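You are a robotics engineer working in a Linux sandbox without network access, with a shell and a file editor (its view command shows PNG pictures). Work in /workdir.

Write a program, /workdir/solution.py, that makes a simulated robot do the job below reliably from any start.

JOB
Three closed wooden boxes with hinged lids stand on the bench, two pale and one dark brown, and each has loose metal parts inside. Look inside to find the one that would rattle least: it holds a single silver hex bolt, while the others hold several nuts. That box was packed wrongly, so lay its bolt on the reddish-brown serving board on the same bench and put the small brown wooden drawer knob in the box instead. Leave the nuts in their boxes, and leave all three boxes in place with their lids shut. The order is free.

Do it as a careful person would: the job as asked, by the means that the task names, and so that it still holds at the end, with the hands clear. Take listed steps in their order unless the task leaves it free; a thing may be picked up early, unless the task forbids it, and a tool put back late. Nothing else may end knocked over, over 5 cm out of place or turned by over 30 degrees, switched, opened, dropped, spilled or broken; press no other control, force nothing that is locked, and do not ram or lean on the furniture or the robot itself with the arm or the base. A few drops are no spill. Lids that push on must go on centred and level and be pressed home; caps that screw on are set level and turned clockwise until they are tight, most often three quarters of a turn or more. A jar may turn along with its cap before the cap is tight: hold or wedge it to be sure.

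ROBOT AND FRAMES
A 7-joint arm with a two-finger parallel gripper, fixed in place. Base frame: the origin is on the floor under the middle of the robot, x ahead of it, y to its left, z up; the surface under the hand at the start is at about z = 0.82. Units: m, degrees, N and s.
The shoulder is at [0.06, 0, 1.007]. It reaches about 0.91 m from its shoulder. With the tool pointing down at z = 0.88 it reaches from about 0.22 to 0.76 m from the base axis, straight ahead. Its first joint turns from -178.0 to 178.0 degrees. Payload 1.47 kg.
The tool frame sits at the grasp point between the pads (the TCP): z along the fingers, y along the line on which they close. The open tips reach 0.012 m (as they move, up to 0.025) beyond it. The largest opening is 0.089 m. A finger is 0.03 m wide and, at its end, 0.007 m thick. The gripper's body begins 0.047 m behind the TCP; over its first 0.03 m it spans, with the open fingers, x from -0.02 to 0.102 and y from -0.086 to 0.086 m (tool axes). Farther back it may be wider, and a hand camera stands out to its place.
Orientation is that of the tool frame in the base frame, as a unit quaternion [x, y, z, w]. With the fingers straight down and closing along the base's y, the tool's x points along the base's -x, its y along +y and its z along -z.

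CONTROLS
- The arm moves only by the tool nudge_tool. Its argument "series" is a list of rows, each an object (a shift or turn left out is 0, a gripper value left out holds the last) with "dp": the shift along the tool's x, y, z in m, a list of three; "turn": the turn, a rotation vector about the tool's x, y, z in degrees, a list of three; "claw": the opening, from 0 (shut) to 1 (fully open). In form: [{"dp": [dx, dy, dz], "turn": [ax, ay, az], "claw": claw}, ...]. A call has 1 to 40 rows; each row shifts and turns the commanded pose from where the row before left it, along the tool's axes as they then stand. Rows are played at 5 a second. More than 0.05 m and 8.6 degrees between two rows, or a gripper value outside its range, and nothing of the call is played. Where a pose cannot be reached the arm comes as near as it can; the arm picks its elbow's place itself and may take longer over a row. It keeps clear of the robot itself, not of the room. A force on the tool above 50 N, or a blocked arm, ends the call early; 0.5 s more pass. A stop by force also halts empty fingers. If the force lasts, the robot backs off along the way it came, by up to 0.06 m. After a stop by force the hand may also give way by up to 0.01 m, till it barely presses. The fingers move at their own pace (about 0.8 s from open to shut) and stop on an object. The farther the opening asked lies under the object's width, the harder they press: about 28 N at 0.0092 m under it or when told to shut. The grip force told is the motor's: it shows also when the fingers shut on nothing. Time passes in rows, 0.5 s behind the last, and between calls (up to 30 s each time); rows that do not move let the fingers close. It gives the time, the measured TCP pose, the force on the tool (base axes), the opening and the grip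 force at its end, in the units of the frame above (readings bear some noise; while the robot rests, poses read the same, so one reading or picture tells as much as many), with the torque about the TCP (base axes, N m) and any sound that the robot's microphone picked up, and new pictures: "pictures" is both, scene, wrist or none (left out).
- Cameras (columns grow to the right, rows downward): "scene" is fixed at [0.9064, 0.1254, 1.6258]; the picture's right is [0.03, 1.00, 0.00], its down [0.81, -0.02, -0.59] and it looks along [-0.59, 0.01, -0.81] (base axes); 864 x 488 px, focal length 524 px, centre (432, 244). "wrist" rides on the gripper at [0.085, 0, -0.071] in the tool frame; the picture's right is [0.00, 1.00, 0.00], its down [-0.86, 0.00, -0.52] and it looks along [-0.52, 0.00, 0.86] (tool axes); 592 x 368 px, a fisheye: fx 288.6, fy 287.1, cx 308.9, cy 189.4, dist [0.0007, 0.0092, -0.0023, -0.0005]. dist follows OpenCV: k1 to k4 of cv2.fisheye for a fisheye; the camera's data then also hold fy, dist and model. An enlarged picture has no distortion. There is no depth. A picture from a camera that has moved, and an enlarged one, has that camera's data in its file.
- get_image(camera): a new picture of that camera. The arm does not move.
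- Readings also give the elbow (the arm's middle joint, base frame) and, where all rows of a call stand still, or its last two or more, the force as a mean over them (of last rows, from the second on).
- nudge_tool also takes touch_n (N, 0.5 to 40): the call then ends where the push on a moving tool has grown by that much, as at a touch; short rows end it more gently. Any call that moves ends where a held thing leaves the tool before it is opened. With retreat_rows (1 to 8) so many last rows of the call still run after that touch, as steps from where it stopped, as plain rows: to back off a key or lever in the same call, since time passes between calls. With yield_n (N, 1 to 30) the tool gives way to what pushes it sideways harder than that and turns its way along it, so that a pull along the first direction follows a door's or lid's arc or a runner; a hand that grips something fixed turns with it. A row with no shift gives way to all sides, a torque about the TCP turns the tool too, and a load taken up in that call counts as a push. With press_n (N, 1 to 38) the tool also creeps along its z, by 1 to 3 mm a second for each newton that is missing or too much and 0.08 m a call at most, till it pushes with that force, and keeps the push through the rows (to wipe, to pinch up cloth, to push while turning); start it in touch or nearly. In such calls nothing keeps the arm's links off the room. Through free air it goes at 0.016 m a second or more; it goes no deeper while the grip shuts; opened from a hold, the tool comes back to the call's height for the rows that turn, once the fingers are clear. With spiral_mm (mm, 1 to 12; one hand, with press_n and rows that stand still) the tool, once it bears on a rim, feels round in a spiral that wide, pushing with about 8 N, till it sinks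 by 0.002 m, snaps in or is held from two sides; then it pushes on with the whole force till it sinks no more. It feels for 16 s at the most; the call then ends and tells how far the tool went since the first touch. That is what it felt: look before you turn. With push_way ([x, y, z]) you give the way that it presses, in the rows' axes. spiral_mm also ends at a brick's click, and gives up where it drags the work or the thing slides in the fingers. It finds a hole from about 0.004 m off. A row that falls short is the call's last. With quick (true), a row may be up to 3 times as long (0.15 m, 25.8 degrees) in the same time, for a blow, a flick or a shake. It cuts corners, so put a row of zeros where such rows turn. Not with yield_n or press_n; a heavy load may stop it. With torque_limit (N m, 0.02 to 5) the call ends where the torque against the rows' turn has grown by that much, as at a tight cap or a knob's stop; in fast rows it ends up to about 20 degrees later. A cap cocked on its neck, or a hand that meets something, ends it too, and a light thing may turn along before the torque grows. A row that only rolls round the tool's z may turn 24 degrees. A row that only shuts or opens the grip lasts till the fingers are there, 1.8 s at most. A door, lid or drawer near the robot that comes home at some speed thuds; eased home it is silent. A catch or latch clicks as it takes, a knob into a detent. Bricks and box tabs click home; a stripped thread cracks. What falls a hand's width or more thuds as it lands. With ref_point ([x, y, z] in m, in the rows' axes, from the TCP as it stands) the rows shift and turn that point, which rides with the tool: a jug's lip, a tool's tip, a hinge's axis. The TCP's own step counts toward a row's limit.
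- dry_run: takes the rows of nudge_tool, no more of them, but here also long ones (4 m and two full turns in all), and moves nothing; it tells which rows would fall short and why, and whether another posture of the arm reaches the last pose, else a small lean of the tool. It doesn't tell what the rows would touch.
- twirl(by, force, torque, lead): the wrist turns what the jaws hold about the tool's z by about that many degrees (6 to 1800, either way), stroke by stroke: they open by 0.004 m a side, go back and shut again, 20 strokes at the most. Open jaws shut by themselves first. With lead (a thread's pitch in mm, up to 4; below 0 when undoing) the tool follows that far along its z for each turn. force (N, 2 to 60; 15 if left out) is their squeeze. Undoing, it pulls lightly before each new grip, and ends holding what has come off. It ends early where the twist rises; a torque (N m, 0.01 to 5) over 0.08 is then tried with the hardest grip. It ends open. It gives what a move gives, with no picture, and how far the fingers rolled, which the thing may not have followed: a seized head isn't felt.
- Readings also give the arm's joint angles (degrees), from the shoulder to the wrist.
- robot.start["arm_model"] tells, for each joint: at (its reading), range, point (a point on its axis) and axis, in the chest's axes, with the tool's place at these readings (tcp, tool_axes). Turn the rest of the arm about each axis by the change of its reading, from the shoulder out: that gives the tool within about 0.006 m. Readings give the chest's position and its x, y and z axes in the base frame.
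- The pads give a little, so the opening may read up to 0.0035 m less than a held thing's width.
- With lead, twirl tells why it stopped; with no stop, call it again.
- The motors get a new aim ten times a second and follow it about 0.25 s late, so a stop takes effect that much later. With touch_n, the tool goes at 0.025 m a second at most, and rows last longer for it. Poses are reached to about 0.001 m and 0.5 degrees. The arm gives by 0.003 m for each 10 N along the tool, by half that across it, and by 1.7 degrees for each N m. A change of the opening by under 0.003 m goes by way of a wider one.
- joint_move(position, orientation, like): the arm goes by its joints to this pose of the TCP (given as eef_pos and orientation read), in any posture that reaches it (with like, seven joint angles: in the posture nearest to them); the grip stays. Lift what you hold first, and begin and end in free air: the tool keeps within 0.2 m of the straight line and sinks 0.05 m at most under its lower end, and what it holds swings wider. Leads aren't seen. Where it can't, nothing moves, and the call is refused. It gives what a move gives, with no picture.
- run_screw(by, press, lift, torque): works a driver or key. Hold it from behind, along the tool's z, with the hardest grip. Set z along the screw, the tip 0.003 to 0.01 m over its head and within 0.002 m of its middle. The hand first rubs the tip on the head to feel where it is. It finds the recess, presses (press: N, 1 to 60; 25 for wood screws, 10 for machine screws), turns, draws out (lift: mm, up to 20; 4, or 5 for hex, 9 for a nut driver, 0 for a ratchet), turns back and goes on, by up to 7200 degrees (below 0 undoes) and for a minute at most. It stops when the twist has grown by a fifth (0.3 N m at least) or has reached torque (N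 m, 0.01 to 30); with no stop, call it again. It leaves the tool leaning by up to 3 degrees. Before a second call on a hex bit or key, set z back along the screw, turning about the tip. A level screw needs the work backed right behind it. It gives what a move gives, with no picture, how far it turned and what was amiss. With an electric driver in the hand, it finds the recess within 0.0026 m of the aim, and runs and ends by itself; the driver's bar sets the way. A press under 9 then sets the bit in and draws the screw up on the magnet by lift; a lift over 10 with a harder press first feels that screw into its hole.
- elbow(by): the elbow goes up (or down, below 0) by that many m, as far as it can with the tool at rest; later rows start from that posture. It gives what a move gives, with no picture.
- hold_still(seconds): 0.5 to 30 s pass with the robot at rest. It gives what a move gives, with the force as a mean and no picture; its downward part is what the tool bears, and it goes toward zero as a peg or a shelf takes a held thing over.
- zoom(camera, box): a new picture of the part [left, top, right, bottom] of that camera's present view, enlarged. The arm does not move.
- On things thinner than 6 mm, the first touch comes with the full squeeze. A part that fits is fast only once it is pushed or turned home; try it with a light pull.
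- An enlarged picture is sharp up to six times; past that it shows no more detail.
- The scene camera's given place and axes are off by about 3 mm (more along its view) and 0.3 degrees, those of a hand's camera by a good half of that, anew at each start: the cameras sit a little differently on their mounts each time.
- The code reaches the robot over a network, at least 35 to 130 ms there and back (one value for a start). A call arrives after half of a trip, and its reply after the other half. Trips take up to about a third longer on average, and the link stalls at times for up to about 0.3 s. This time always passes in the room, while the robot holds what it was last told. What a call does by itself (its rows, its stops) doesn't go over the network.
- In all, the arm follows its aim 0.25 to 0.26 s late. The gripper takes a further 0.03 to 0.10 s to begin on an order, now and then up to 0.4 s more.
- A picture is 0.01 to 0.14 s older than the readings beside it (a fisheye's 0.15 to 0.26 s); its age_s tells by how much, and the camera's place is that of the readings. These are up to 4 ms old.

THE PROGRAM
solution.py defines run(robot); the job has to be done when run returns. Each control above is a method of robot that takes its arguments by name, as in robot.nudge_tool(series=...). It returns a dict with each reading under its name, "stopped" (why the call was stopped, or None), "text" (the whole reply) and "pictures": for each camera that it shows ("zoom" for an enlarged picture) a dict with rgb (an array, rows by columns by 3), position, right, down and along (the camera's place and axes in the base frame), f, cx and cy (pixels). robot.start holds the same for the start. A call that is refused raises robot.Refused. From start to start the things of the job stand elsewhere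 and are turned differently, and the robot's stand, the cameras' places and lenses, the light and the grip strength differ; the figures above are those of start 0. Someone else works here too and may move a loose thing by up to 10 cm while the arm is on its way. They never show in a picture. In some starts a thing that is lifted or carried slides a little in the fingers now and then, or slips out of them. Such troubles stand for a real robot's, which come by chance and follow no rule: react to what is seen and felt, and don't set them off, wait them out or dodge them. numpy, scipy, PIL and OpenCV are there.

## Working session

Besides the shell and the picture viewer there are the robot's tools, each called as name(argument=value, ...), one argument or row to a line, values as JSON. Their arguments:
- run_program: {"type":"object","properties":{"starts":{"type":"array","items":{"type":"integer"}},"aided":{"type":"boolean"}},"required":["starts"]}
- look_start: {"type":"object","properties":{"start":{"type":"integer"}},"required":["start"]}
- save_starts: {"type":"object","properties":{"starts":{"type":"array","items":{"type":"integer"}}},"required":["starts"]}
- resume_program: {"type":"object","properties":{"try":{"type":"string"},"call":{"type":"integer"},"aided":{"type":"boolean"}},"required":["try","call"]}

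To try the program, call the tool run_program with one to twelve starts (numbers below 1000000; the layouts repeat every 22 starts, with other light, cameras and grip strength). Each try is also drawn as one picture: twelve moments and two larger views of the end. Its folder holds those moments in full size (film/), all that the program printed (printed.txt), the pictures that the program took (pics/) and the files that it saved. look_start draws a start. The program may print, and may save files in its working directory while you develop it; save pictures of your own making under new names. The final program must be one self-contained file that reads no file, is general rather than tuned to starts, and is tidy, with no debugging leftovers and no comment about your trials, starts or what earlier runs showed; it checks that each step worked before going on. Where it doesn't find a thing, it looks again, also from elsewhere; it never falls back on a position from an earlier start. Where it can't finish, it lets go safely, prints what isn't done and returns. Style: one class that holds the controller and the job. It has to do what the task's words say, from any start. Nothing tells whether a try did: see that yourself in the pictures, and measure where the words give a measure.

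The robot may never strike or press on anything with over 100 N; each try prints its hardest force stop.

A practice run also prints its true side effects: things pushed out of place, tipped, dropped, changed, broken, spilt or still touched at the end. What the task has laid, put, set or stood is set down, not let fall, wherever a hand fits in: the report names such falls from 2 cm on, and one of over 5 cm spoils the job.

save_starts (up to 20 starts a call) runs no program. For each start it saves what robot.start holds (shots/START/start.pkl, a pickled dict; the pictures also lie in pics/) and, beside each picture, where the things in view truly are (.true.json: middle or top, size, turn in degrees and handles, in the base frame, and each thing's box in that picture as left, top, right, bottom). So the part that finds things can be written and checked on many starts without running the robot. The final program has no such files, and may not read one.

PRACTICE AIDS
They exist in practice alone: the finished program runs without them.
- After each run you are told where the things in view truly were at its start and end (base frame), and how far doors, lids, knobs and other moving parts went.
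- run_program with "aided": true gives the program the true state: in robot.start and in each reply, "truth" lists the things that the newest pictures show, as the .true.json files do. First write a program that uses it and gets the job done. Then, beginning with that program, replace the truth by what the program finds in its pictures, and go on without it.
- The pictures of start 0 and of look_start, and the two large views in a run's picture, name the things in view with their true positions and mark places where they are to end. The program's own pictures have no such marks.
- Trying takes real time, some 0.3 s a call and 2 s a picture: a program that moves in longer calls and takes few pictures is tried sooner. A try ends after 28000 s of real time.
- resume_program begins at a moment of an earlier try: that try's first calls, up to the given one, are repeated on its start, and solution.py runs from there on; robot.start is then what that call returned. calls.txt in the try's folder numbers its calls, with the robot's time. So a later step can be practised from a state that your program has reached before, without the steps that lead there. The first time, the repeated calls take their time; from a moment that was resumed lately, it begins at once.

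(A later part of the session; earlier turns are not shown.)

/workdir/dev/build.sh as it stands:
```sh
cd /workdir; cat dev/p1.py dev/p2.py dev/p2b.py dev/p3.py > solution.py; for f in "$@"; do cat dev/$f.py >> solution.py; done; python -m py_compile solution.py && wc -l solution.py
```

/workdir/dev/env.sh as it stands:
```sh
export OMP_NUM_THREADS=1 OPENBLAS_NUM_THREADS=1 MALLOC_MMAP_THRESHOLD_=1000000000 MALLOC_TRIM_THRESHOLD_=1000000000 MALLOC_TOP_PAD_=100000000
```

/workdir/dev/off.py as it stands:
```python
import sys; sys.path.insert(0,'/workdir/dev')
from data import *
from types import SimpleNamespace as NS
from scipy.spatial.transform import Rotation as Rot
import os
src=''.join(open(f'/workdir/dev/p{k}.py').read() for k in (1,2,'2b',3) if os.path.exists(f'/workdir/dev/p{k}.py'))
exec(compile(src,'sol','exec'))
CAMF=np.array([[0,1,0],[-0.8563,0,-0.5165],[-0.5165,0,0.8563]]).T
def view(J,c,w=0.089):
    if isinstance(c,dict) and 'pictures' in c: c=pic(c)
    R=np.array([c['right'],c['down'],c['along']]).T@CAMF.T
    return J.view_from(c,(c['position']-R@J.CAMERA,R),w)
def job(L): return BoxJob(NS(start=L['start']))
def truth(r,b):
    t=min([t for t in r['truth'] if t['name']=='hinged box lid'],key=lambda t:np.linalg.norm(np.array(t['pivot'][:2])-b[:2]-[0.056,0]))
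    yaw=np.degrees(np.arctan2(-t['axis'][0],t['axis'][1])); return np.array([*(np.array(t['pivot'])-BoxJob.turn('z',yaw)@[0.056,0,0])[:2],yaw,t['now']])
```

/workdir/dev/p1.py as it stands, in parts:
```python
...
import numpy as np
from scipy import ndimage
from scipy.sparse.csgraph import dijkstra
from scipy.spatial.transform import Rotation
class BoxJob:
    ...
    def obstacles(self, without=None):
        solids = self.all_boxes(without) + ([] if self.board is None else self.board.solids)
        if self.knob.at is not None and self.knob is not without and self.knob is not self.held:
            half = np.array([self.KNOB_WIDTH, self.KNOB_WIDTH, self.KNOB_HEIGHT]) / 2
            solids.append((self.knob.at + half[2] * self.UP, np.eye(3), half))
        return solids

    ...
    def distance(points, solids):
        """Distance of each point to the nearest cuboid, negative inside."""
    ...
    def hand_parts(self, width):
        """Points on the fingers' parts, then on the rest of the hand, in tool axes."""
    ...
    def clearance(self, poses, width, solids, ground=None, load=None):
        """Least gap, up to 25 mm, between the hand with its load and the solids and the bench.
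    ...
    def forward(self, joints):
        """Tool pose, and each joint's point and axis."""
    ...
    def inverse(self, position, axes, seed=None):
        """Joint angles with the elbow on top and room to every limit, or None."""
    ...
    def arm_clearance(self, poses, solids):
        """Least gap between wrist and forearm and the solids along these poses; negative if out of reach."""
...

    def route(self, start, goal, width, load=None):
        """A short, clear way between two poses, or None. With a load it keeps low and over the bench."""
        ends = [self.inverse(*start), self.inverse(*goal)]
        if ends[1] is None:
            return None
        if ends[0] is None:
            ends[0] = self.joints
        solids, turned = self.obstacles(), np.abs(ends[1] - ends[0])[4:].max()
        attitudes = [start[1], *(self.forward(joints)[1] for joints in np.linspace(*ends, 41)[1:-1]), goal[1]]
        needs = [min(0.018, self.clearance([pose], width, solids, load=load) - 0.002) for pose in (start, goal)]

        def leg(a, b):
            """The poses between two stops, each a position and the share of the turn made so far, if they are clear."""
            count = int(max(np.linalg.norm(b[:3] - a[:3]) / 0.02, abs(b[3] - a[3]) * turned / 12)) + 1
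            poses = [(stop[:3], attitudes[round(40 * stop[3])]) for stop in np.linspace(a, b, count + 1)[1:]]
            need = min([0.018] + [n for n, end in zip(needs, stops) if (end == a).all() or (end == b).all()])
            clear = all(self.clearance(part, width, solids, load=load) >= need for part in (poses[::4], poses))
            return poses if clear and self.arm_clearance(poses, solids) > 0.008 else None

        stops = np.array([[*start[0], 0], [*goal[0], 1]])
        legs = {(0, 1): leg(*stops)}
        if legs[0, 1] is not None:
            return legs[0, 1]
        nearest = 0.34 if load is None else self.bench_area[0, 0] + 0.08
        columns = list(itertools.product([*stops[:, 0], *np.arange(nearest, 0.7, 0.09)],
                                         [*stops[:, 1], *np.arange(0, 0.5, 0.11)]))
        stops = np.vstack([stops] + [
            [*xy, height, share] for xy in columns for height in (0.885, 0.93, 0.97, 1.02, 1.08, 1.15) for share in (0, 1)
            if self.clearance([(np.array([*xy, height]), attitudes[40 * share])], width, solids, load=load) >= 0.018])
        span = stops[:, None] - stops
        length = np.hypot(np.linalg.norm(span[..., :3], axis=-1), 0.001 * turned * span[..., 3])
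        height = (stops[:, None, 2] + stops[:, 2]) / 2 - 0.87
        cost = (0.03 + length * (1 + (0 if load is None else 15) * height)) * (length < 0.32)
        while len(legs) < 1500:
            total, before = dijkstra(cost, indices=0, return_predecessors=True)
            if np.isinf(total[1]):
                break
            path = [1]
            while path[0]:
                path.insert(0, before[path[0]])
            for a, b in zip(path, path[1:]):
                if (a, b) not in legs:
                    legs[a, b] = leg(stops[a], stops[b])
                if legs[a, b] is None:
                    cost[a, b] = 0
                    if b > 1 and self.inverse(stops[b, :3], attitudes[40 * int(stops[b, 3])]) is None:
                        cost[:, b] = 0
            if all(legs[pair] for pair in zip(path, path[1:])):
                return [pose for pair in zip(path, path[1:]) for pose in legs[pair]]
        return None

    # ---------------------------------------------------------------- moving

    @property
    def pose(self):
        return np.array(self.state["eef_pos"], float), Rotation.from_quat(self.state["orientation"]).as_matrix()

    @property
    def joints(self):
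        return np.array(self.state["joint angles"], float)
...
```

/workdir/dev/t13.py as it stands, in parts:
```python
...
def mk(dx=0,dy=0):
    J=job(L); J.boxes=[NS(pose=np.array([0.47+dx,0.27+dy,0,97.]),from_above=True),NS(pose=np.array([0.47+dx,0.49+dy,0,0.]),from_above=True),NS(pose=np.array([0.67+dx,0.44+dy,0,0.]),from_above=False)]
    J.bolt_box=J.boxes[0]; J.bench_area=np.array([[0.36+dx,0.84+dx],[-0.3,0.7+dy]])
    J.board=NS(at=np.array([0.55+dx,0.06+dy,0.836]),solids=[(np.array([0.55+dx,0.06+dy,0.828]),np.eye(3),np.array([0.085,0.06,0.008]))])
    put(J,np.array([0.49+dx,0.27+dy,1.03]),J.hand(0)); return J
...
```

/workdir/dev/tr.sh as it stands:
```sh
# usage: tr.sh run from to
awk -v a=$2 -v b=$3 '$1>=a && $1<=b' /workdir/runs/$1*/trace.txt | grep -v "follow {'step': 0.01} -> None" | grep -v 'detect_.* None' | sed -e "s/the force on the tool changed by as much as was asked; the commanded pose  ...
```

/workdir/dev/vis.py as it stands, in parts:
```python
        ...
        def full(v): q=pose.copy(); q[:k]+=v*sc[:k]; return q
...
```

```bash
cd /workdir/dev && . ./env.sh; python - <<'E'
s=open('p1.py').read()
s=s.replace("from scipy import ndimage\n","from scipy import ndimage, sparse\n")
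i=s.index("    def route("); j=s.index("    # ---------------------------------------------------------------- moving")
s=s[:i]+'''    def route(self, start, goal, width, load=None):
        """A short, clear way between two poses, or None. Its stops are a position and the share of the turn made."""
        ends = [self.inverse(*start), self.inverse(*goal)]
        if ends[1] is None:
            return None
        if ends[0] is None:
            ends[0] = self.joints
        solids, turned = self.obstacles(), np.abs(ends[1] - ends[0])[4:].max()
        attitudes = [start[1], *(self.forward(joints)[1] for joints in np.linspace(*ends, 41)[1:-1]), goal[1]]
        first, last = np.array([*start[0], 0]), np.array([*goal[0], 1])
        tight = [(stop, self.clearance([pose], width, solids, load=load) - 0.002)
                 for stop, pose in ((first, start), (last, goal))]

        def leg(a, b, need=0.018):
            count = int(max(np.linalg.norm(b[:3] - a[:3]) / 0.02, abs(b[3] - a[3]) * turned / 12)) + 1
            poses = [(stop[:3], attitudes[round(40 * stop[3])]) for stop in np.linspace(a, b, count + 1)[1:]]
            need = min([need] + [gap for stop, gap in tight if stop is a or stop is b])
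            clear = all(self.clearance(part, width, solids, load=load) >= need for part in (poses[::4], poses))
            return poses if clear and self.arm_clearance(poses, solids) > 0.008 else None

        direct = leg(first, last)
        if direct is not None:
            return direct
        cloud = np.vstack(self.hand_parts(width) + ([] if load is None else [load]))
        stops, cost = self.lattice(np.linspace(*ends, 2 + int(turned / 25)), attitudes, cloud, solids, load is not None)
        doors = []
        for end in (first, last):
            far = np.linalg.norm((stops - end) * [1, 1, 1, 9], axis=-1) + 9 * np.isinf(cost)
            doors.append([k for k in np.argsort(far, axis=None)[:14] if far.flat[k] < 0.2 and (
                leg(first, stops.reshape(-1, 4)[k]) if end is first else leg(stops.reshape(-1, 4)[k], last))])
        path = [first, *stops.reshape(-1, 4)[self.cheapest_path(cost, *doors)], last]
        way, here = [], 0
        while here < len(path) - 1:
            for there in range(len(path) - 1, here, -1):
                poses = leg(path[here], path[there], 0.018 if there > here + 1 else 0.006)
                if poses is not None:
                    break
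            else:
                return None
            way, here = way + poses, there
        return way

    def lattice(self, postures, attitudes, cloud, solids, loaded):
        """Stops 3 cm apart at each stage of a turn, and what each costs: a load is to stay low and over the bench."""
        corner, margin, cell = np.array([0.30, -0.12, 0.885]), 27, 0.01
        shape = np.array([18, 26, 11])
        filled = np.zeros(3 * shape + 2 * margin, bool)
        grid = corner + cell * (np.moveaxis(np.indices(filled.shape, np.int16), 0, -1) - margin)
        filled[grid[..., 2] < self.BENCH + 0.02] = True
        for solid in solids:
            reach = np.abs(solid[1]) @ solid[2] + 0.03
            window = tuple(slice(*np.maximum(np.round((np.array([c - r, c + r]) - o) / cell).astype(int) + margin, 0))
                           for c, r, o in zip(solid[0], reach, corner))
            filled[window] |= self.distance(grid[window], [solid]) < 0.021
        places = grid[margin:-margin:3, margin:-margin:3, margin:-margin:3]
        price = 1 + loaded * (15 * (places[..., 2] - 0.87) + 5 * (places[..., 0] < self.bench_area[0, 0] + 0.07))
        stops, costs = [], []
        for share, joints in zip(np.linspace(0, 1, len(postures)), postures):
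            axes = attitudes[round(40 * share)]
            wrist = places - 0.27 * axes[:, 2] - self.joint_points[1]
            roll = joints[6] + np.degrees(np.arctan2(wrist[..., 1], wrist[..., 0])) - joints[0]
            blocked = (np.abs(np.linalg.norm(wrist, axis=-1) - 0.48) > 0.22) | (np.abs(roll) > 164)
            for x, y, z in np.unique(np.round(cloud @ axes.T / cell).astype(int), axis=0) + margin:
                blocked |= filled[x:x + 3 * shape[0]:3, y:y + 3 * shape[1]:3, z:z + 3 * shape[2]:3]
            stops.append(np.concatenate([places, np.full((*shape, 1), share)], -1))
            costs.append(np.where(blocked, np.inf, price))
        return np.array(stops), np.array(costs)

    @staticmethod
    def cheapest_path(cost, entries, exits):
        """Flat indices of the cheapest chain of neighbouring cells from an entry to an exit; empty if there is none."""
        if not entries or not exits:
            return []
        index, flat = np.arange(cost.size).reshape(cost.shape), cost.ravel()
        a, b = (np.concatenate([np.delete(index, end, axis).ravel() for axis in range(cost.ndim)]) for end in (0, -1))
        free = np.isfinite(flat[a] + flat[b])
        graph = sparse.csr_matrix(((flat[a] + flat[b])[free], (a[free], b[free])), shape=(cost.size,) * 2)
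        total, before, _ = dijkstra(graph, False, entries, return_predecessors=True, min_only=True)
        path = [min(exits, key=lambda k: total[k])]
        while before[path[0]] >= 0:
            path.insert(0, before[path[0]])
        return path if np.isfinite(total[path[-1]]) else []

'''+s[j:]
open('p1.py','w').write(s)
E
time python t13.py | cut -c1-330; cat > t14.py <<'E'
from t13 import *
J=mk()
print(J.joint_points)
for j4 in (38,60,100,140,162):
  for j6 in (20,90,140):
    p,R,pts,ax=J.forward(np.array([0,20,0,j4,0,j6,0.])); print(j4,j6,round(np.linalg.norm(p-0.27*R[:,2]-J.joint_points[1]),3),end=' | ')
  print()
E
python t14.py
```

```text
0 (0.668, 0.183) 0.2s yaw 330.0 lean 0 op 0.062 gap 0.0120 -> yaw 0 gap 0.0120 route 7.4s top 0.945 [[0.67, 0.17, 0.89], [0.69, 0.09, 0.92], [0.6, 0.09, 0.92], [0.51, 0.09, 0.92], [0.45, 0.12, 0.92], [0.45, 0.21, 0.94]]
-0.05 (0.538, 0.306) 0.5s 
-0.05 (0.511, 0.293) 0.6s 
-0.05 (0.59, 0.224) 0.2s yaw 300.0 lean 0 op 0.062 gap 0.0120 -> yaw 0 gap 0.0120 route 0.3s top 0.945 [[0.59, 0.2, 0.89], [0.6, 0.11, 0.91], [0.52, 0.09, 0.92], [0.44, 0.09, 0.92], [0.42, 0.16, 0.93], [0.42, 0.26, 0.94]]
0.05 (0.791, 0.281) 5.3s yaw 60.0 lean 22 op 0.062 gap 0.0120 -> yaw 0 gap 0.0113 route 0.9s top 0.945 [[0.78, 0.26, 0.89], [0.77, 0.23, 0.89], [0.77, 0.19, 0.89], [0.76, 0.16, 0.89], [0.75, 0.13, 0.89], [0.68, 0.11, 0.9], [0.59, 0.09, 0.91], [0.54, 0.16, 0.93], [0.51, 0.24, 0.94]]
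-0.05 (0.529, 0.389) 1.0s 
0 (0.62, 0.27) 1.1s yaw 180.0 lean 0 op 0.062 gap 0.0120 -> yaw 0 gap 0.0120 route 0.5s top 0.945 [[0.62, 0.26, 0.88], [0.64, 0.19, 0.9], [0.65, 0.12, 0.91], [0.6, 0.09, 0.92], [0.51, 0.09, 0.92], [0.45, 0.13, 0.92], [0.45, 0.22, 0.94]]
0 (0.6, 0.22) 1.1s yaw 210.0 lean 15 op 0.062 gap 0.0120 -> yaw 0 gap 0.0120 route 0.4s top 0.945 [[0.62, 0.21, 0.89], [0.65, 0.12, 0.91], [0.64, 0.09, 0.92], [0.55, 0.09, 0.92], [0.49, 0.14, 0.93], [0.47, 0.23, 0.94]]
0.05 (0.7, 0.3) 2.5s yaw 90.0 lean 8 op 0.062 gap 0.0120 -> yaw 0 gap 0.0120 route 0.5s top 0.945 [[0.7, 0.28, 0.89], [0.69, 0.18, 0.9], [0.65, 0.12, 0.92], [0.55, 0.12, 0.92], [0.5, 0.12, 0.92], [0.48, 0.12, 0.92], [0.48, 0.16, 0.93], [0.48, 0.21, 0.94]]
[[ 0.06   0.     1.007]
 [ 0.06   0.     1.007]
 [-0.005 -0.182  1.227]
 [ 0.034 -0.161  1.256]
 [ 0.304  0.001  1.411]
 [ 0.304  0.001  1.411]
 [ 0.364  0.047  1.314]]
38 20 0.678 | 38 90 0.723 | 38 140 0.694 | 
60 20 0.662 | 60 90 0.693 | 60 140 0.656 | 
100 20 0.572 | 100 90 0.578 | 100 140 0.527 | 
140 20 0.416 | 140 90 0.4 | 140 140 0.342 | 
162 20 0.309 | 162 90 0.287 | 162 140 0.228 | 
real	0m23.631s
user	0m13.273s
sys	0m6.169s
```

```bash
cd /workdir/dev && . ./env.sh; python - <<'E'
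s=open('p1.py').read()
old=s[s.index("        tight = [(stop, self.clearance"):s.index("        direct = leg(first, last)")]
new='''        tight = [(pose[0], self.clearance([pose], width, solids, load=load) - 0.002) for pose in (start, goal)]

        def leg(a, b, need=0.018):
            count = int(max(np.linalg.norm(b[:3] - a[:3]) / 0.02, abs(b[3] - a[3]) * turned / 12)) + 1
            poses = [(stop[:3], attitudes[round(40 * stop[3])]) for stop in np.linspace(a, b, count + 1)[1:]]
            for part in (poses[k:k + 2] for k in range(0, count, 2)):
                allowed = [gap + 0.1 * max(np.linalg.norm(p - end) - 0.04, 0) for end, gap in tight for p, _ in part]
                if self.clearance(part, width, solids, load=load) < min(need, *allowed):
                    return None
            return poses if self.arm_clearance(poses, solids) > 0.008 else None

'''
s=s.replace(old,new)
open('p1.py','w').write(s)
E
time python t13.py | cut -c1-130; sh build.sh tail
```

```text
0 (0.668, 0.183) 0.2s yaw 330.0 lean 0 op 0.062 gap 0.0120 -> yaw 0 gap 0.0120 route 10.1s top 0.945 [[0.67, 0.17, 0.89], [0.69, 0
-0.05 (0.538, 0.306) 0.9s 
-0.05 (0.511, 0.293) 0.7s 
-0.05 (0.59, 0.224) 0.2s yaw 300.0 lean 0 op 0.062 gap 0.0120 -> yaw 0 gap 0.0120 route 0.3s top 0.945 [[0.59, 0.2, 0.89], [0.6, 0
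0.05 (0.791, 0.281) 3.7s yaw 60.0 lean 22 op 0.062 gap 0.0120 -> yaw 0 gap 0.0113 route 0.6s top 0.945 [[0.78, 0.26, 0.89], [0.77,
-0.05 (0.529, 0.389) 0.6s 
0 (0.62, 0.27) 1.3s yaw 180.0 lean 0 op 0.062 gap 0.0120 -> yaw 0 gap 0.0120 route 0.4s top 0.945 [[0.62, 0.26, 0.88], [0.64, 0.19
0 (0.6, 0.22) 0.8s yaw 210.0 lean 15 op 0.062 gap 0.0120 -> yaw 0 gap 0.0120 route 0.4s top 0.945 [[0.62, 0.21, 0.89], [0.65, 0.12
0.05 (0.7, 0.3) 2.1s yaw 90.0 lean 8 op 0.062 gap 0.0120 -> yaw 0 gap 0.0120 route 0.6s top 0.945 [[0.7, 0.28, 0.89], [0.69, 0.18,
1328 solution.py
real	0m24.161s
user	0m12.726s
sys	0m7.767s
```

run_program(
  starts=[6,7,8,11,12,13],
)

```text
start 6: the program ran to its end; ended at 138 s after 84 calls; force stops 0; side effects: none; picture: runs/013_start6/film.png
truly, at the start (base frame, m): hinged box lid middle [0.469, 0.22, 0.886], turned to -0.0 degrees (shut 0.0, open 100.0); serving board middle [0.595, 0.011, 0.828], turned -60.0 degrees; drawer knob middle [0.592, 0.203, 0.837], turned -67.0 degrees; third bench vice jaw middle [0.346, -0.11, 0.788], slid to 0.006 (shut 0.0, open 0.06); third bench vice handle middle [0.298, -0.11, 0.78], turned to 540.0 degrees (shut 0.0, open 5400.0); serving board middle [0.583, -0.21, 0.828], turned -71.0 degrees
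truly, at the end (base frame, m): hinged box lid middle [0.472, 0.22, 0.886], turned to -0.0 degrees (shut 0.0, open 100.0); hex bolt middle [0.573, 0.002, 0.841], turned -119.0 degrees; serving board middle [0.595, 0.011, 0.828], turned -60.0 degrees; drawer knob middle [0.477, 0.22, 0.845], turned 112.0 degrees; hinged box top [0.473, 0.22, 0.828], turned -89.0 degrees; hinged box middle [0.473, 0.22, 0.85], turned -89.0 degrees; hinged box lid middle [0.469, 0.44, 0.886], turned to -0.0 degrees (shut 0.0, open 100.0); hinged box middle [0.47, 0.44, 0.85], turned -90.0 degrees; hinged box lid middle [0.669, 0.39, 0.886], turned to -0.0 degrees (shut 0.0, open 100.0); hinged box middle [0.67, 0.39, 0.85], turned -90.0 degrees
truly, parts that move: hinged box lid turns from 0 (shut) to 100 (open) degrees: -0 at the start, -0 to 95.5 on the way, 95.5 at the end; third bench vice jaw slides from 0 (shut) to 60 (open) mm: 6 at the start, 6 to 6 on the way, 6 at the end; third bench vice handle turns from 0 (shut) to 5400 (open) degrees: 540 at the start, 540 to 540 on the way, 540 at the end; hinged box lid turns from 0 (shut) to 100 (open) degrees: -0 at the start, -0 to -0 on the way, -0 at the end; hinged box lid turns from 0 (shut) to 100 (open) degrees: -0 at the start, -0 to -0 on the way, -0 at the end; hinged box lid turns from 0 (shut) to 100 (open) degrees: -0 at the start, -0 to -0 on the way, -0 at the end; hinged box lid turns from 0 (shut) to 100 (open) degrees: 95.5 at the start, 95.4 to 95.5 on the way, 95.5 at the end; hinged box lid turns from 0 (shut) to 100 (open) degrees: -0 at the start, -0 to -0 on the way, -0 at the end
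The job is done.
t 138.5 wall 205

start 7: the program ran to its end; ended at 170 s after 87 calls; force stops 0; side effects: none; picture: runs/013_start7/film.png
truly, at the start (base frame, m): hinged box lid middle [0.468, 0.32, 0.886], turned to -0.0 degrees (shut 0.0, open 100.0); serving board middle [0.571, 0.131, 0.828], turned -76.0 degrees; drawer knob middle [0.725, 0.317, 0.837], turned -99.0 degrees; hinged box middle [0.47, 0.32, 0.85], turned -90.0 degrees; hinged box lid middle [0.468, 0.54, 0.886], turned to -0.0 degrees (shut 0.0, open 100.0)
truly, at the end (base frame, m): hinged box lid middle [0.469, 0.319, 0.886], turned to -0.0 degrees (shut 0.0, open 100.0); hex bolt middle [0.548, 0.127, 0.841], turned -118.0 degrees; serving board middle [0.571, 0.131, 0.828], turned -76.0 degrees; drawer knob middle [0.462, 0.319, 0.845], turned -47.0 degrees; hinged box top [0.47, 0.319, 0.828], turned -91.0 degrees; hinged box middle [0.47, 0.319, 0.85], turned -91.0 degrees; hinged box lid middle [0.468, 0.54, 0.886], turned to -0.0 degrees (shut 0.0, open 100.0); third bench vice jaw middle [0.346, -0.01, 0.788], slid to 0.006 (shut 0.0, open 0.06); hinged box middle [0.47, 0.54, 0.85], turned -90.0 degrees; third bench vice handle middle [0.298, -0.01, 0.78], turned to 540.0 degrees (shut 0.0, open 5400.0); hinged box lid middle [0.668, 0.49, 0.886], turned to -0.0 degrees (shut 0.0, open 100.0)
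truly, parts that move: hinged box lid turns from 0 (shut) to 100 (open) degrees: -0 at the start, -0 to -0 on the way, -0 at the end; hinged box lid turns from 0 (shut) to 100 (open) degrees: -0 at the start, -0 to -0 on the way, -0 at the end; hinged box lid turns from 0 (shut) to 100 (open) degrees: -0 at the start, -0 to -0 on the way, -0 at the end; third bench vice jaw slides from 0 (shut) to 60 (open) mm: 6 at the start, 6 to 6 on the way, 6 at the end; third bench vice handle turns from 0 (shut) to 5400 (open) degrees: 540 at the start, 540 to 540 on the way, 540 at the end; hinged box lid turns from 0 (shut) to 100 (open) degrees: 97.4 at the start, 97.4 to 97.5 on the way, 97.5 at the end; hinged box lid turns from 0 (shut) to 100 (open) degrees: 97.5 at the start, 97.5 to 97.5 on the way, 97.5 at the end; hinged box lid turns from 0 (shut) to 100 (open) degrees: -0 at the start, -0 to -0 on the way, -0 at the end
Trouble: the fingers did not get hold of the knob
The job is done.
t 169.5 wall 259

start 8: the program ran to its end; ended at 155 s after 84 calls; force stops 0; side effects: none; picture: runs/013_start8/film.png
truly, at the start (base frame, m): hinged box lid middle [0.469, 0.27, 0.886], turned to -0.0 degrees (shut 0.0, open 100.0); serving board middle [0.555, 0.062, 0.828], turned -91.0 degrees; drawer knob middle [0.702, 0.261, 0.837], turned -20.0 degrees; hinged box middle [0.47, 0.27, 0.85], turned -90.0 degrees; hinged box lid middle [0.469, 0.49, 0.886], turned to -0.0 degrees (shut 0.0, open 100.0); hinged box middle [0.47, 0.49, 0.85], turned -90.0 degrees; hinged box lid middle [0.669, 0.44, 0.886], turned to -0.0 degrees (shut 0.0, open 100.0)
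truly, at the end (base frame, m): hinged box lid middle [0.47, 0.27, 0.886], turned to -0.0 degrees (shut 0.0, open 100.0); hex bolt middle [0.533, 0.065, 0.841], turned -120.0 degrees; serving board middle [0.555, 0.062, 0.828], turned -91.0 degrees; drawer knob middle [0.466, 0.27, 0.845], turned 71.0 degrees; hinged box top [0.471, 0.27, 0.828], turned -90.0 degrees; hinged box middle [0.471, 0.27, 0.85], turned -90.0 degrees; hinged box lid middle [0.469, 0.49, 0.886], turned to -0.0 degrees (shut 0.0, open 100.0); hinged box middle [0.47, 0.49, 0.85], turned -90.0 degrees; hinged box lid middle [0.669, 0.44, 0.886], turned to -0.0 degrees (shut 0.0, open 100.0); hinged box middle [0.67, 0.44, 0.85], turned -90.0 degrees
truly, parts that move: hinged box lid turns from 0 (shut) to 100 (open) degrees: -0 at the start, -0 to -0 on the way, -0 at the end; hinged box lid turns from 0 (shut) to 100 (open) degrees: -0 at the start, -0 to -0 on the way, -0 at the end; hinged box lid turns from 0 (shut) to 100 (open) degrees: -0 at the start, -0 to -0 on the way, -0 at the end; third bench vice jaw slides from 0 (shut) to 60 (open) mm: 6 at the start, 6 to 6 on the way, 6 at the end; third bench vice handle turns from 0 (shut) to 5400 (open) degrees: 540 at the start, 540 to 540 on the way, 540 at the end; hinged box lid turns from 0 (shut) to 100 (open) degrees: 97.9 at the start, 97.6 to 97.9 on the way, 97.7 at the end; hinged box lid turns from 0 (shut) to 100 (open) degrees: 97.7 at the start, 97.7 to 97.7 on the way, 97.7 at the end; hinged box lid turns from 0 (shut) to 100 (open) degrees: 97.6 at the start, 97.6 to 97.6 on the way, 97.6 at the end
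Trouble: the fingers did not get hold of the knob
The job is done.
t 154.8 wall 237

start 11: the program ran to its end; ended at 142 s after 84 calls; force stops 0; side effects: none; picture: runs/013_start11/film.png
truly, at the start (base frame, m): hinged box lid middle [0.469, 0.27, 0.886], turned to -0.0 degrees (shut 0.0, open 100.0); serving board middle [0.66, 0.08, 0.828], turned 77.0 degrees; drawer knob middle [0.618, 0.281, 0.837], turned -60.0 degrees; serving board middle [0.583, -0.16, 0.828], turned -71.0 degrees; third bench vice jaw middle [0.346, -0.06, 0.788], slid to 0.006 (shut 0.0, open 0.06); third bench vice handle middle [0.298, -0.06, 0.78], turned to 540.0 degrees (shut 0.0, open 5400.0); offcut middle [0.46, -0.39, 0.838], turned -90.0 degrees; offcut middle [0.57, -0.39, 0.837], turned -90.0 degrees
truly, at the end (base frame, m): hinged box lid middle [0.468, 0.273, 0.886], turned to -0.0 degrees (shut 0.0, open 100.0); hex bolt middle [0.683, 0.075, 0.841], turned -118.0 degrees; serving board middle [0.66, 0.08, 0.828], turned 77.0 degrees; drawer knob middle [0.461, 0.271, 0.845], turned 86.0 degrees; hinged box top [0.47, 0.273, 0.828], turned -90.0 degrees; hinged box middle [0.47, 0.273, 0.85], turned -90.0 degrees; hinged box lid middle [0.469, 0.49, 0.886], turned to -0.0 degrees (shut 0.0, open 100.0); hinged box middle [0.47, 0.49, 0.85], turned -90.0 degrees; hinged box lid middle [0.669, 0.44, 0.886], turned to -0.0 degrees (shut 0.0, open 100.0); hinged box middle [0.67, 0.44, 0.85], turned -90.0 degrees
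truly, parts that move: hinged box lid turns from 0 (shut) to 100 (open) degrees: -0 at the start, -0 to -0 on the way, -0 at the end; third bench vice jaw slides from 0 (shut) to 60 (open) mm: 6 at the start, 6 to 6 on the way, 6 at the end; third bench vice handle turns from 0 (shut) to 5400 (open) degrees: 540 at the start, 540 to 540 on the way, 540 at the end; hinged box lid turns from 0 (shut) to 100 (open) degrees: -0 at the start, -0 to -0 on the way, -0 at the end; hinged box lid turns from 0 (shut) to 100 (open) degrees: -0 at the start, -0 to -0 on the way, -0 at the end; hinged box lid turns from 0 (shut) to 100 (open) degrees: -0 at the start, -0 to -0 on the way, -0 at the end; hinged box lid turns from 0 (shut) to 100 (open) degrees: 97 at the start, 96.9 to 97.1 on the way, 97.1 at the end; hinged box lid turns from 0 (shut) to 100 (open) degrees: -0 at the start, -0 to -0 on the way, -0 at the end
The job is done.
t 141.5 wall 197

start 12: the program ran to its end; ended at 134 s after 80 calls; force stops 0; side effects: none; picture: runs/013_start12/film.png
truly, at the start (base frame, m): hinged box lid middle [0.419, 0.27, 0.886], turned to -0.0 degrees (shut 0.0, open 100.0); serving board middle [0.543, 0.081, 0.828], turned 92.0 degrees; drawer knob middle [0.555, 0.246, 0.837], turned -108.0 degrees; hinged box middle [0.42, 0.27, 0.85], turned -90.0 degrees; hinged box lid middle [0.419, 0.49, 0.886], turned to -0.0 degrees (shut 0.0, open 100.0); third bench vice jaw middle [0.296, -0.06, 0.788], slid to 0.006 (shut 0.0, open 0.06); hinged box lid middle [0.619, 0.44, 0.886], turned to -0.0 degrees (shut 0.0, open 100.0); hinged box middle [0.42, 0.49, 0.85], turned -90.0 degrees
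truly, at the end (base frame, m): hinged box lid middle [0.42, 0.269, 0.886], turned to -0.0 degrees (shut 0.0, open 100.0); hex bolt middle [0.566, 0.084, 0.841], turned -118.0 degrees; serving board middle [0.543, 0.081, 0.828], turned 92.0 degrees; drawer knob middle [0.419, 0.298, 0.845], turned 42.0 degrees; hinged box top [0.422, 0.269, 0.828], turned -90.0 degrees; hinged box middle [0.422, 0.269, 0.85], turned -90.0 degrees; hinged box lid middle [0.419, 0.49, 0.886], turned to -0.0 degrees (shut 0.0, open 100.0); hinged box lid middle [0.619, 0.44, 0.886], turned to -0.0 degrees (shut 0.0, open 100.0); hinged box middle [0.42, 0.49, 0.85], turned -90.0 degrees; hinged box middle [0.62, 0.44, 0.85], turned -90.0 degrees
truly, parts that move: hinged box lid turns from 0 (shut) to 100 (open) degrees: -0 at the start, -0 to -0 on the way, -0 at the end; hinged box lid turns from 0 (shut) to 100 (open) degrees: -0 at the start, -0 to -0 on the way, -0 at the end; third bench vice jaw slides from 0 (shut) to 60 (open) mm: 6 at the start, 6 to 6 on the way, 6 at the end; hinged box lid turns from 0 (shut) to 100 (open) degrees: -0 at the start, -0 to -0 on the way, -0 at the end; third bench vice handle turns from 0 (shut) to 5400 (open) degrees: 540 at the start, 540 to 540 on the way, 540 at the end; hinged box lid turns from 0 (shut) to 100 (open) degrees: 98.1 at the start, 98.1 to 98.1 on the way, 98.1 at the end; hinged box lid turns from 0 (shut) to 100 (open) degrees: 98.1 at the start, 98.1 to 98.1 on the way, 98.1 at the end; hinged box lid turns from 0 (shut) to 100 (open) degrees: 98.4 at the start, 98.4 to 98.5 on the way, 98.5 at the end
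The job is done.
t 133.8 wall 197

start 13: the program ran to its end; ended at 143 s after 77 calls; force stops 0; side effects: none; picture: runs/013_start13/film.png
truly, at the start (base frame, m): hinged box lid middle [0.419, 0.32, 0.886], turned to -0.0 degrees (shut 0.0, open 100.0); serving board middle [0.522, 0.117, 0.828], turned -75.0 degrees; drawer knob middle [0.552, 0.245, 0.837], turned 140.0 degrees
truly, at the end (base frame, m): hinged box lid middle [0.42, 0.319, 0.886], turned to -0.0 degrees (shut 0.0, open 100.0); hex bolt middle [0.501, 0.113, 0.841], turned -119.0 degrees; serving board middle [0.522, 0.117, 0.828], turned -75.0 degrees; drawer knob middle [0.41, 0.319, 0.845], turned -71.0 degrees; hinged box top [0.421, 0.319, 0.828], turned -91.0 degrees; hinged box middle [0.421, 0.319, 0.85], turned -91.0 degrees; hinged box lid middle [0.419, 0.54, 0.886], turned to -0.0 degrees (shut 0.0, open 100.0); hinged box lid middle [0.619, 0.49, 0.886], turned to -0.0 degrees (shut 0.0, open 100.0); hinged box middle [0.42, 0.54, 0.85], turned -90.0 degrees; third bench vice jaw middle [0.296, -0.01, 0.788], slid to 0.006 (shut 0.0, open 0.06)
truly, parts that move: hinged box lid turns from 0 (shut) to 100 (open) degrees: -0 at the start, -0 to 94.9 on the way, 94.9 at the end; hinged box lid turns from 0 (shut) to 100 (open) degrees: -0 at the start, -0 to -0 on the way, -0 at the end; hinged box lid turns from 0 (shut) to 100 (open) degrees: -0 at the start, -0 to -0 on the way, -0 at the end; hinged box lid turns from 0 (shut) to 100 (open) degrees: -0 at the start, -0 to -0 on the way, -0 at the end; third bench vice jaw slides from 0 (shut) to 60 (open) mm: 6 at the start, 6 to 6 on the way, 6 at the end; third bench vice handle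 turns from 0 (shut) to 5400 (open) degrees: 540 at the start, 540 to 540 on the way, 540 at the end; hinged box lid turns from 0 (shut) to 100 (open) degrees: 94.9 at the start, 94.9 to 95 on the way, 95 at the end; hinged box lid turns from 0 (shut) to 100 (open) degrees: 94.9 at the start, 94.9 to 94.9 on the way, 94.9 at the end
The job is done.
t 142.9 wall 206
```

```bash
cd /workdir
sh dev/tr.sh 013_start12 75 135 200 | grep -v "route n="; echo; sh dev/tr.sh 013_start7 80 130 170 | grep -v "route n=\|step:0.045"; echo; grep -h "thud\|click" runs/01[23]*/trace.txt | cut -c1-60; grep -h board_below runs/013*/trace.txt | awk '{print $4}' | tr '\n' ' '
```

```text
76.1 follow {step:0.045,width:0.089} p=[0.4455,0.2699,1.0274] F=[0.4,0.5,0.8] w=0.0888/0.1 J=[25,-2,10,109,0,73,-145] err=[ 0.3 0.8 -1.6]
77.0 measure_box True {pose:[0.4252,0.2691,0.1471,97.7388]}
79.7 follow {step:0.045,width:0.089} p=[0.5954,0.2232,0.9804] F=[-0.4,0.7,-0.2] w=0.0888/0.1 J=[13,39,3,59,16,99,-134] err=[-0.3 -0.3 0.7]
79.7 detect_knob {at:[0.555,0.246,0.82],angle:0.0,score:1.6102}
79.7 spot True {name:knob,at:[0.555,0.246,0.82],angle:0.0}
79.7 choose_grip {grip:{yaw:210.0,lean:15,width:0.037,opening:0.062,foot:[0.0062,0.0,0.0339]},at:[0.555,0.246,0.82],yaw:210.0,gap:0.012}
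84.7 follow {step:0.045,width:0.062} p=[0.5791,0.2609,0.9515] F=[0.0,0.3,0.8] w=0.0621/0.0 J=[40,39,-22,65,11,93,-10] err=[-0.7 0.6 0.6]
85.6 detect_knob {at:[0.55,0.243,0.82],angle:0.0,score:1.4735}
85.6 spot True {name:knob,at:[0.55,0.243,0.82],angle:0.0}
90.6 follow {step:0.01,touch_n:6.0} p=[0.5576,0.2485,0.8541] F=[0.3,0.7,0.0] w=0.0621/0.1 J=[42,37,-21,85,11,76,-10] err=[ 0.2 1.1 -0.2]
91.9 set_opening {} p=[0.5577,0.2483,0.8542] F=[0.0,-0.1,0.5] w=0.0369/28.2 J=[42,37,-21,85,11,76,-10] 
93.1 follow {step:0.012} p=[0.5648,0.2515,0.8846] F=[1.0,1.0,-0.4] w=0.0369/27.9 J=[42,37,-21,80,10,81,-10] err=[ 0.1 -0.8 0.4]
100.4 follow {step:0.045,width:None} p=[0.4106,0.2716,0.9413] F=[0.0,0.9,-0.7] w=0.0369/27.7 J=[42,-11,0,136,-14,44,-129] err=[-1.8 2.5 1. ]
101.9 carry_over {grip:{yaw:210.0,lean:15,width:0.0369,opening:0.062,foot:[0.0062,0.0,0.0339]},at:[0.4152,0.2691,0.828],yaw:0,gap:0.012}
105.1 follow {step:0.006,touch_n:5.0} p=[0.413,0.2689,0.8732] F=[-0.6,0.1,-0.6] w=0.0369/27.7 J=[40,-3,0,141,-19,32,-125] err=[ 0.6 -0.2 0.9]
108.0 follow {step:0.0012,touch_n:3.0} -> stopped in row 12:TOUCH p=[0.4132,0.2686,0.8624] F=[0.1,-0.1,0.8] w=0.0369/27.9 J=[40,-2,0,142,-20,30,-124] err=[ 0.2 -0.3 8.1]
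109.6 set_opening {} p=[0.4132,0.2686,0.8623] F=[0.2,-0.5,0.0] w=0.0489/0.1 J=[40,-2,0,142,-20,30,-124] 
111.7 follow {step:0.012} p=[0.4115,0.2677,0.953] F=[0.0,0.0,-1.0] w=0.0489/0.1 J=[41,-12,0,136,-14,46,-130] err=[-1.7 -0.9 0.7]
113.0 follow {step:0.045,width:0.089} p=[0.447,0.2706,1.0307] F=[-0.5,-0.1,0.0] w=0.0888/0.1 J=[40,-1,-5,108,0,73,-146] err=[1.8 1.4 1.7]
113.8 measure_box True {pose:[0.4251,0.2693,-0.2411,97.6745]}
113.8 detect_knob {at:[0.4182,0.2681,0.828],angle:0.0,score:1.7088}
113.8 spot True {name:knob,at:[0.4182,0.2681,0.828],angle:0.0,grip:{yaw:210.0,lean:15,width:0.0369,opening:0.062,foot:[0.0062,0.0,0.0339]}}
115.2 follow {step:0.045,width:0.089} p=[0.4449,0.2697,1.0293] F=[-0.5,-0.6,0.7] w=0.0888/0.0 J=[40,-2,-4,109,0,73,-144] err=[-0.2 0.5 0.3]
115.2 measure_box True {pose:[0.4261,0.2691,-0.2889,97.2627]}
116.7 follow {step:0.045,width:0.055} p=[0.4728,0.2681,1.0532] F=[-0.2,-0.5,0.3] w=0.0551/0.0 J=[40,-10,-2,118,-14,57,-136] err=[-1.5 -0.8 -1.5]
120.4 follow {step:0.01,touch_n:8.0} p=[0.4881,0.2684,1.0164] F=[0.0,0.7,0.8] w=0.0551/0.2 J=[39,-6,-2,121,-16,50,-134] err=[ 0.2 -0.4 -0.7]
121.6 set_opening {} p=[0.4877,0.268,1.0166] F=[-0.3,-0.3,0.9] w=0.0402/4.7 J=[39,-6,-2,121,-16,50,-134] 
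129.4 follow {step:0.012} p=[0.3449,0.2697,0.904] F=[0.1,-1.2,1.9] w=0.0402/5.9 J=[43,-16,5,148,-16,39,-121] err=[-0.4 0.2 1.5]
130.7 set_opening {} p=[0.3449,0.2693,0.9028] F=[-0.5,0.0,-0.3] w=0.0547/0.0 J=[43,-16,5,148,-16,39,-121] 
131.9 follow {step:0.02} p=[0.3367,0.2693,0.9464] F=[1.2,-0.3,-0.4] w=0.0547/0.2 J=[44,-22,5,145,-13,48,-123] err=[ 0.8 -0.2 -0.2]
131.9 measure_box True {pose:[0.4229,0.2686,-0.2653,0.0]}
133.8 follow {step:0.045,width:0.089} p=[0.4191,0.2204,1.141] F=[-0.1,-0.4,-0.9] w=0.0888/0.2 J=[40,-10,-8,99,-1,90,-147] err=[-0.9 0.4 1. ]

86.3 detect_knob {at:[0.715,0.318,0.82],angle:0.0,score:1.2135}
86.3 spot True {name:knob,at:[0.715,0.318,0.82],angle:0.0}
91.3 follow {step:0.01,touch_n:6.0} p=[0.7234,0.3171,0.8549] F=[0.2,-0.1,0.7] w=0.0624/0.1 J=[28,60,-3,47,-1,67,-153] err=[-0.3 0.1 1.9]
93.7 set_opening {} p=[0.7237,0.3173,0.8533] F=[-0.3,0.5,0.2] w=0.0/20.2 J=[28,59,-3,47,-2,66,-153] 
95.0 set_opening {} p=[0.7237,0.3172,0.8533] F=[0.5,0.6,0.0] w=0.0141/0.0 J=[28,59,-3,47,-2,66,-153] 
97.2 follow {step:0.012} p=[0.7106,0.317,0.942] F=[0.3,-0.6,0.6] w=0.0141/0.1 J=[28,54,-2,42,-2,77,-152] err=[-0.3 -0.2 -0.4]
101.3 measure_box True {pose:[0.4737,0.319,-0.8275,96.5718]}
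110.3 spot False {name:knob,at:[0.725,0.317,0.82],angle:0.0}
110.3 detect_knob {at:[0.652,0.326,0.82],angle:0.0,score:1.6421}
118.0 detect_knob {at:[0.652,0.327,0.82],angle:0.0,score:1.6242}
118.0 spot True {name:knob,at:[0.652,0.327,0.82],angle:0.0}
118.0 choose_grip {grip:{yaw:300.0,lean:0,width:0.037,opening:0.062,foot:[0.0,0.0,0.031]},at:[0.652,0.327,0.82],yaw:300.0,gap:0.012}
121.1 detect_knob {at:[0.648,0.332,0.82],angle:0.0,score:1.3365}
121.1 spot True {name:knob,at:[0.648,0.332,0.82],angle:0.0}
125.9 follow {step:0.01,touch_n:6.0} p=[0.652,0.3278,0.8514] F=[-0.2,0.2,-0.3] w=0.0616/0.0 J=[36,49,-11,64,9,68,-95] err=[-0. 0.8 0.4]
128.0 set_opening {} p=[0.6526,0.328,0.852] F=[-0.2,-0.4,2.1] w=0.0375/27.9 J=[35,49,-11,64,9,68,-96] 
129.2 follow {step:0.012} p=[0.6506,0.3273,0.8806] F=[0.2,-0.1,-0.3] w=0.0375/27.6 J=[35,48,-11,62,9,71,-95] err=[-2. -0.7 -1.4]

 189.3   249 follow {'step': 0.045, 'width': None} -> stoppe
True True True True True True 
```

```bash
cd /workdir && ls && ls dev && wc -l dev/p*.py
```

```text
__pycache__
dev
pics
runs
shots
solution.py
start0
view
__pycache__
base.py
build.sh
cache.pkl
calib.pkl
data.py
env.sh
kin.py
m2.py
mont.py
off.py
p1.py
p1_v1.py
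p2.py
p2b.py
p3.py
p3_v1.py
play.py
prof.py
show.py
showlog.py
t1.py
t10.py
t11.py
t12.py
t13.py
t14.py
t2.py
t3.py
t4.py
t5.py
t6.py
t7.py
t8.py
t9.py
tab.py
tail.py
tr.sh
vis.py
   412 dev/p1.py
   362 dev/p1_v1.py
   280 dev/p2.py
    78 dev/p2b.py
   524 dev/p3.py
   497 dev/p3_v1.py
    20 dev/play.py
    25 dev/prof.py
  2198 total
```

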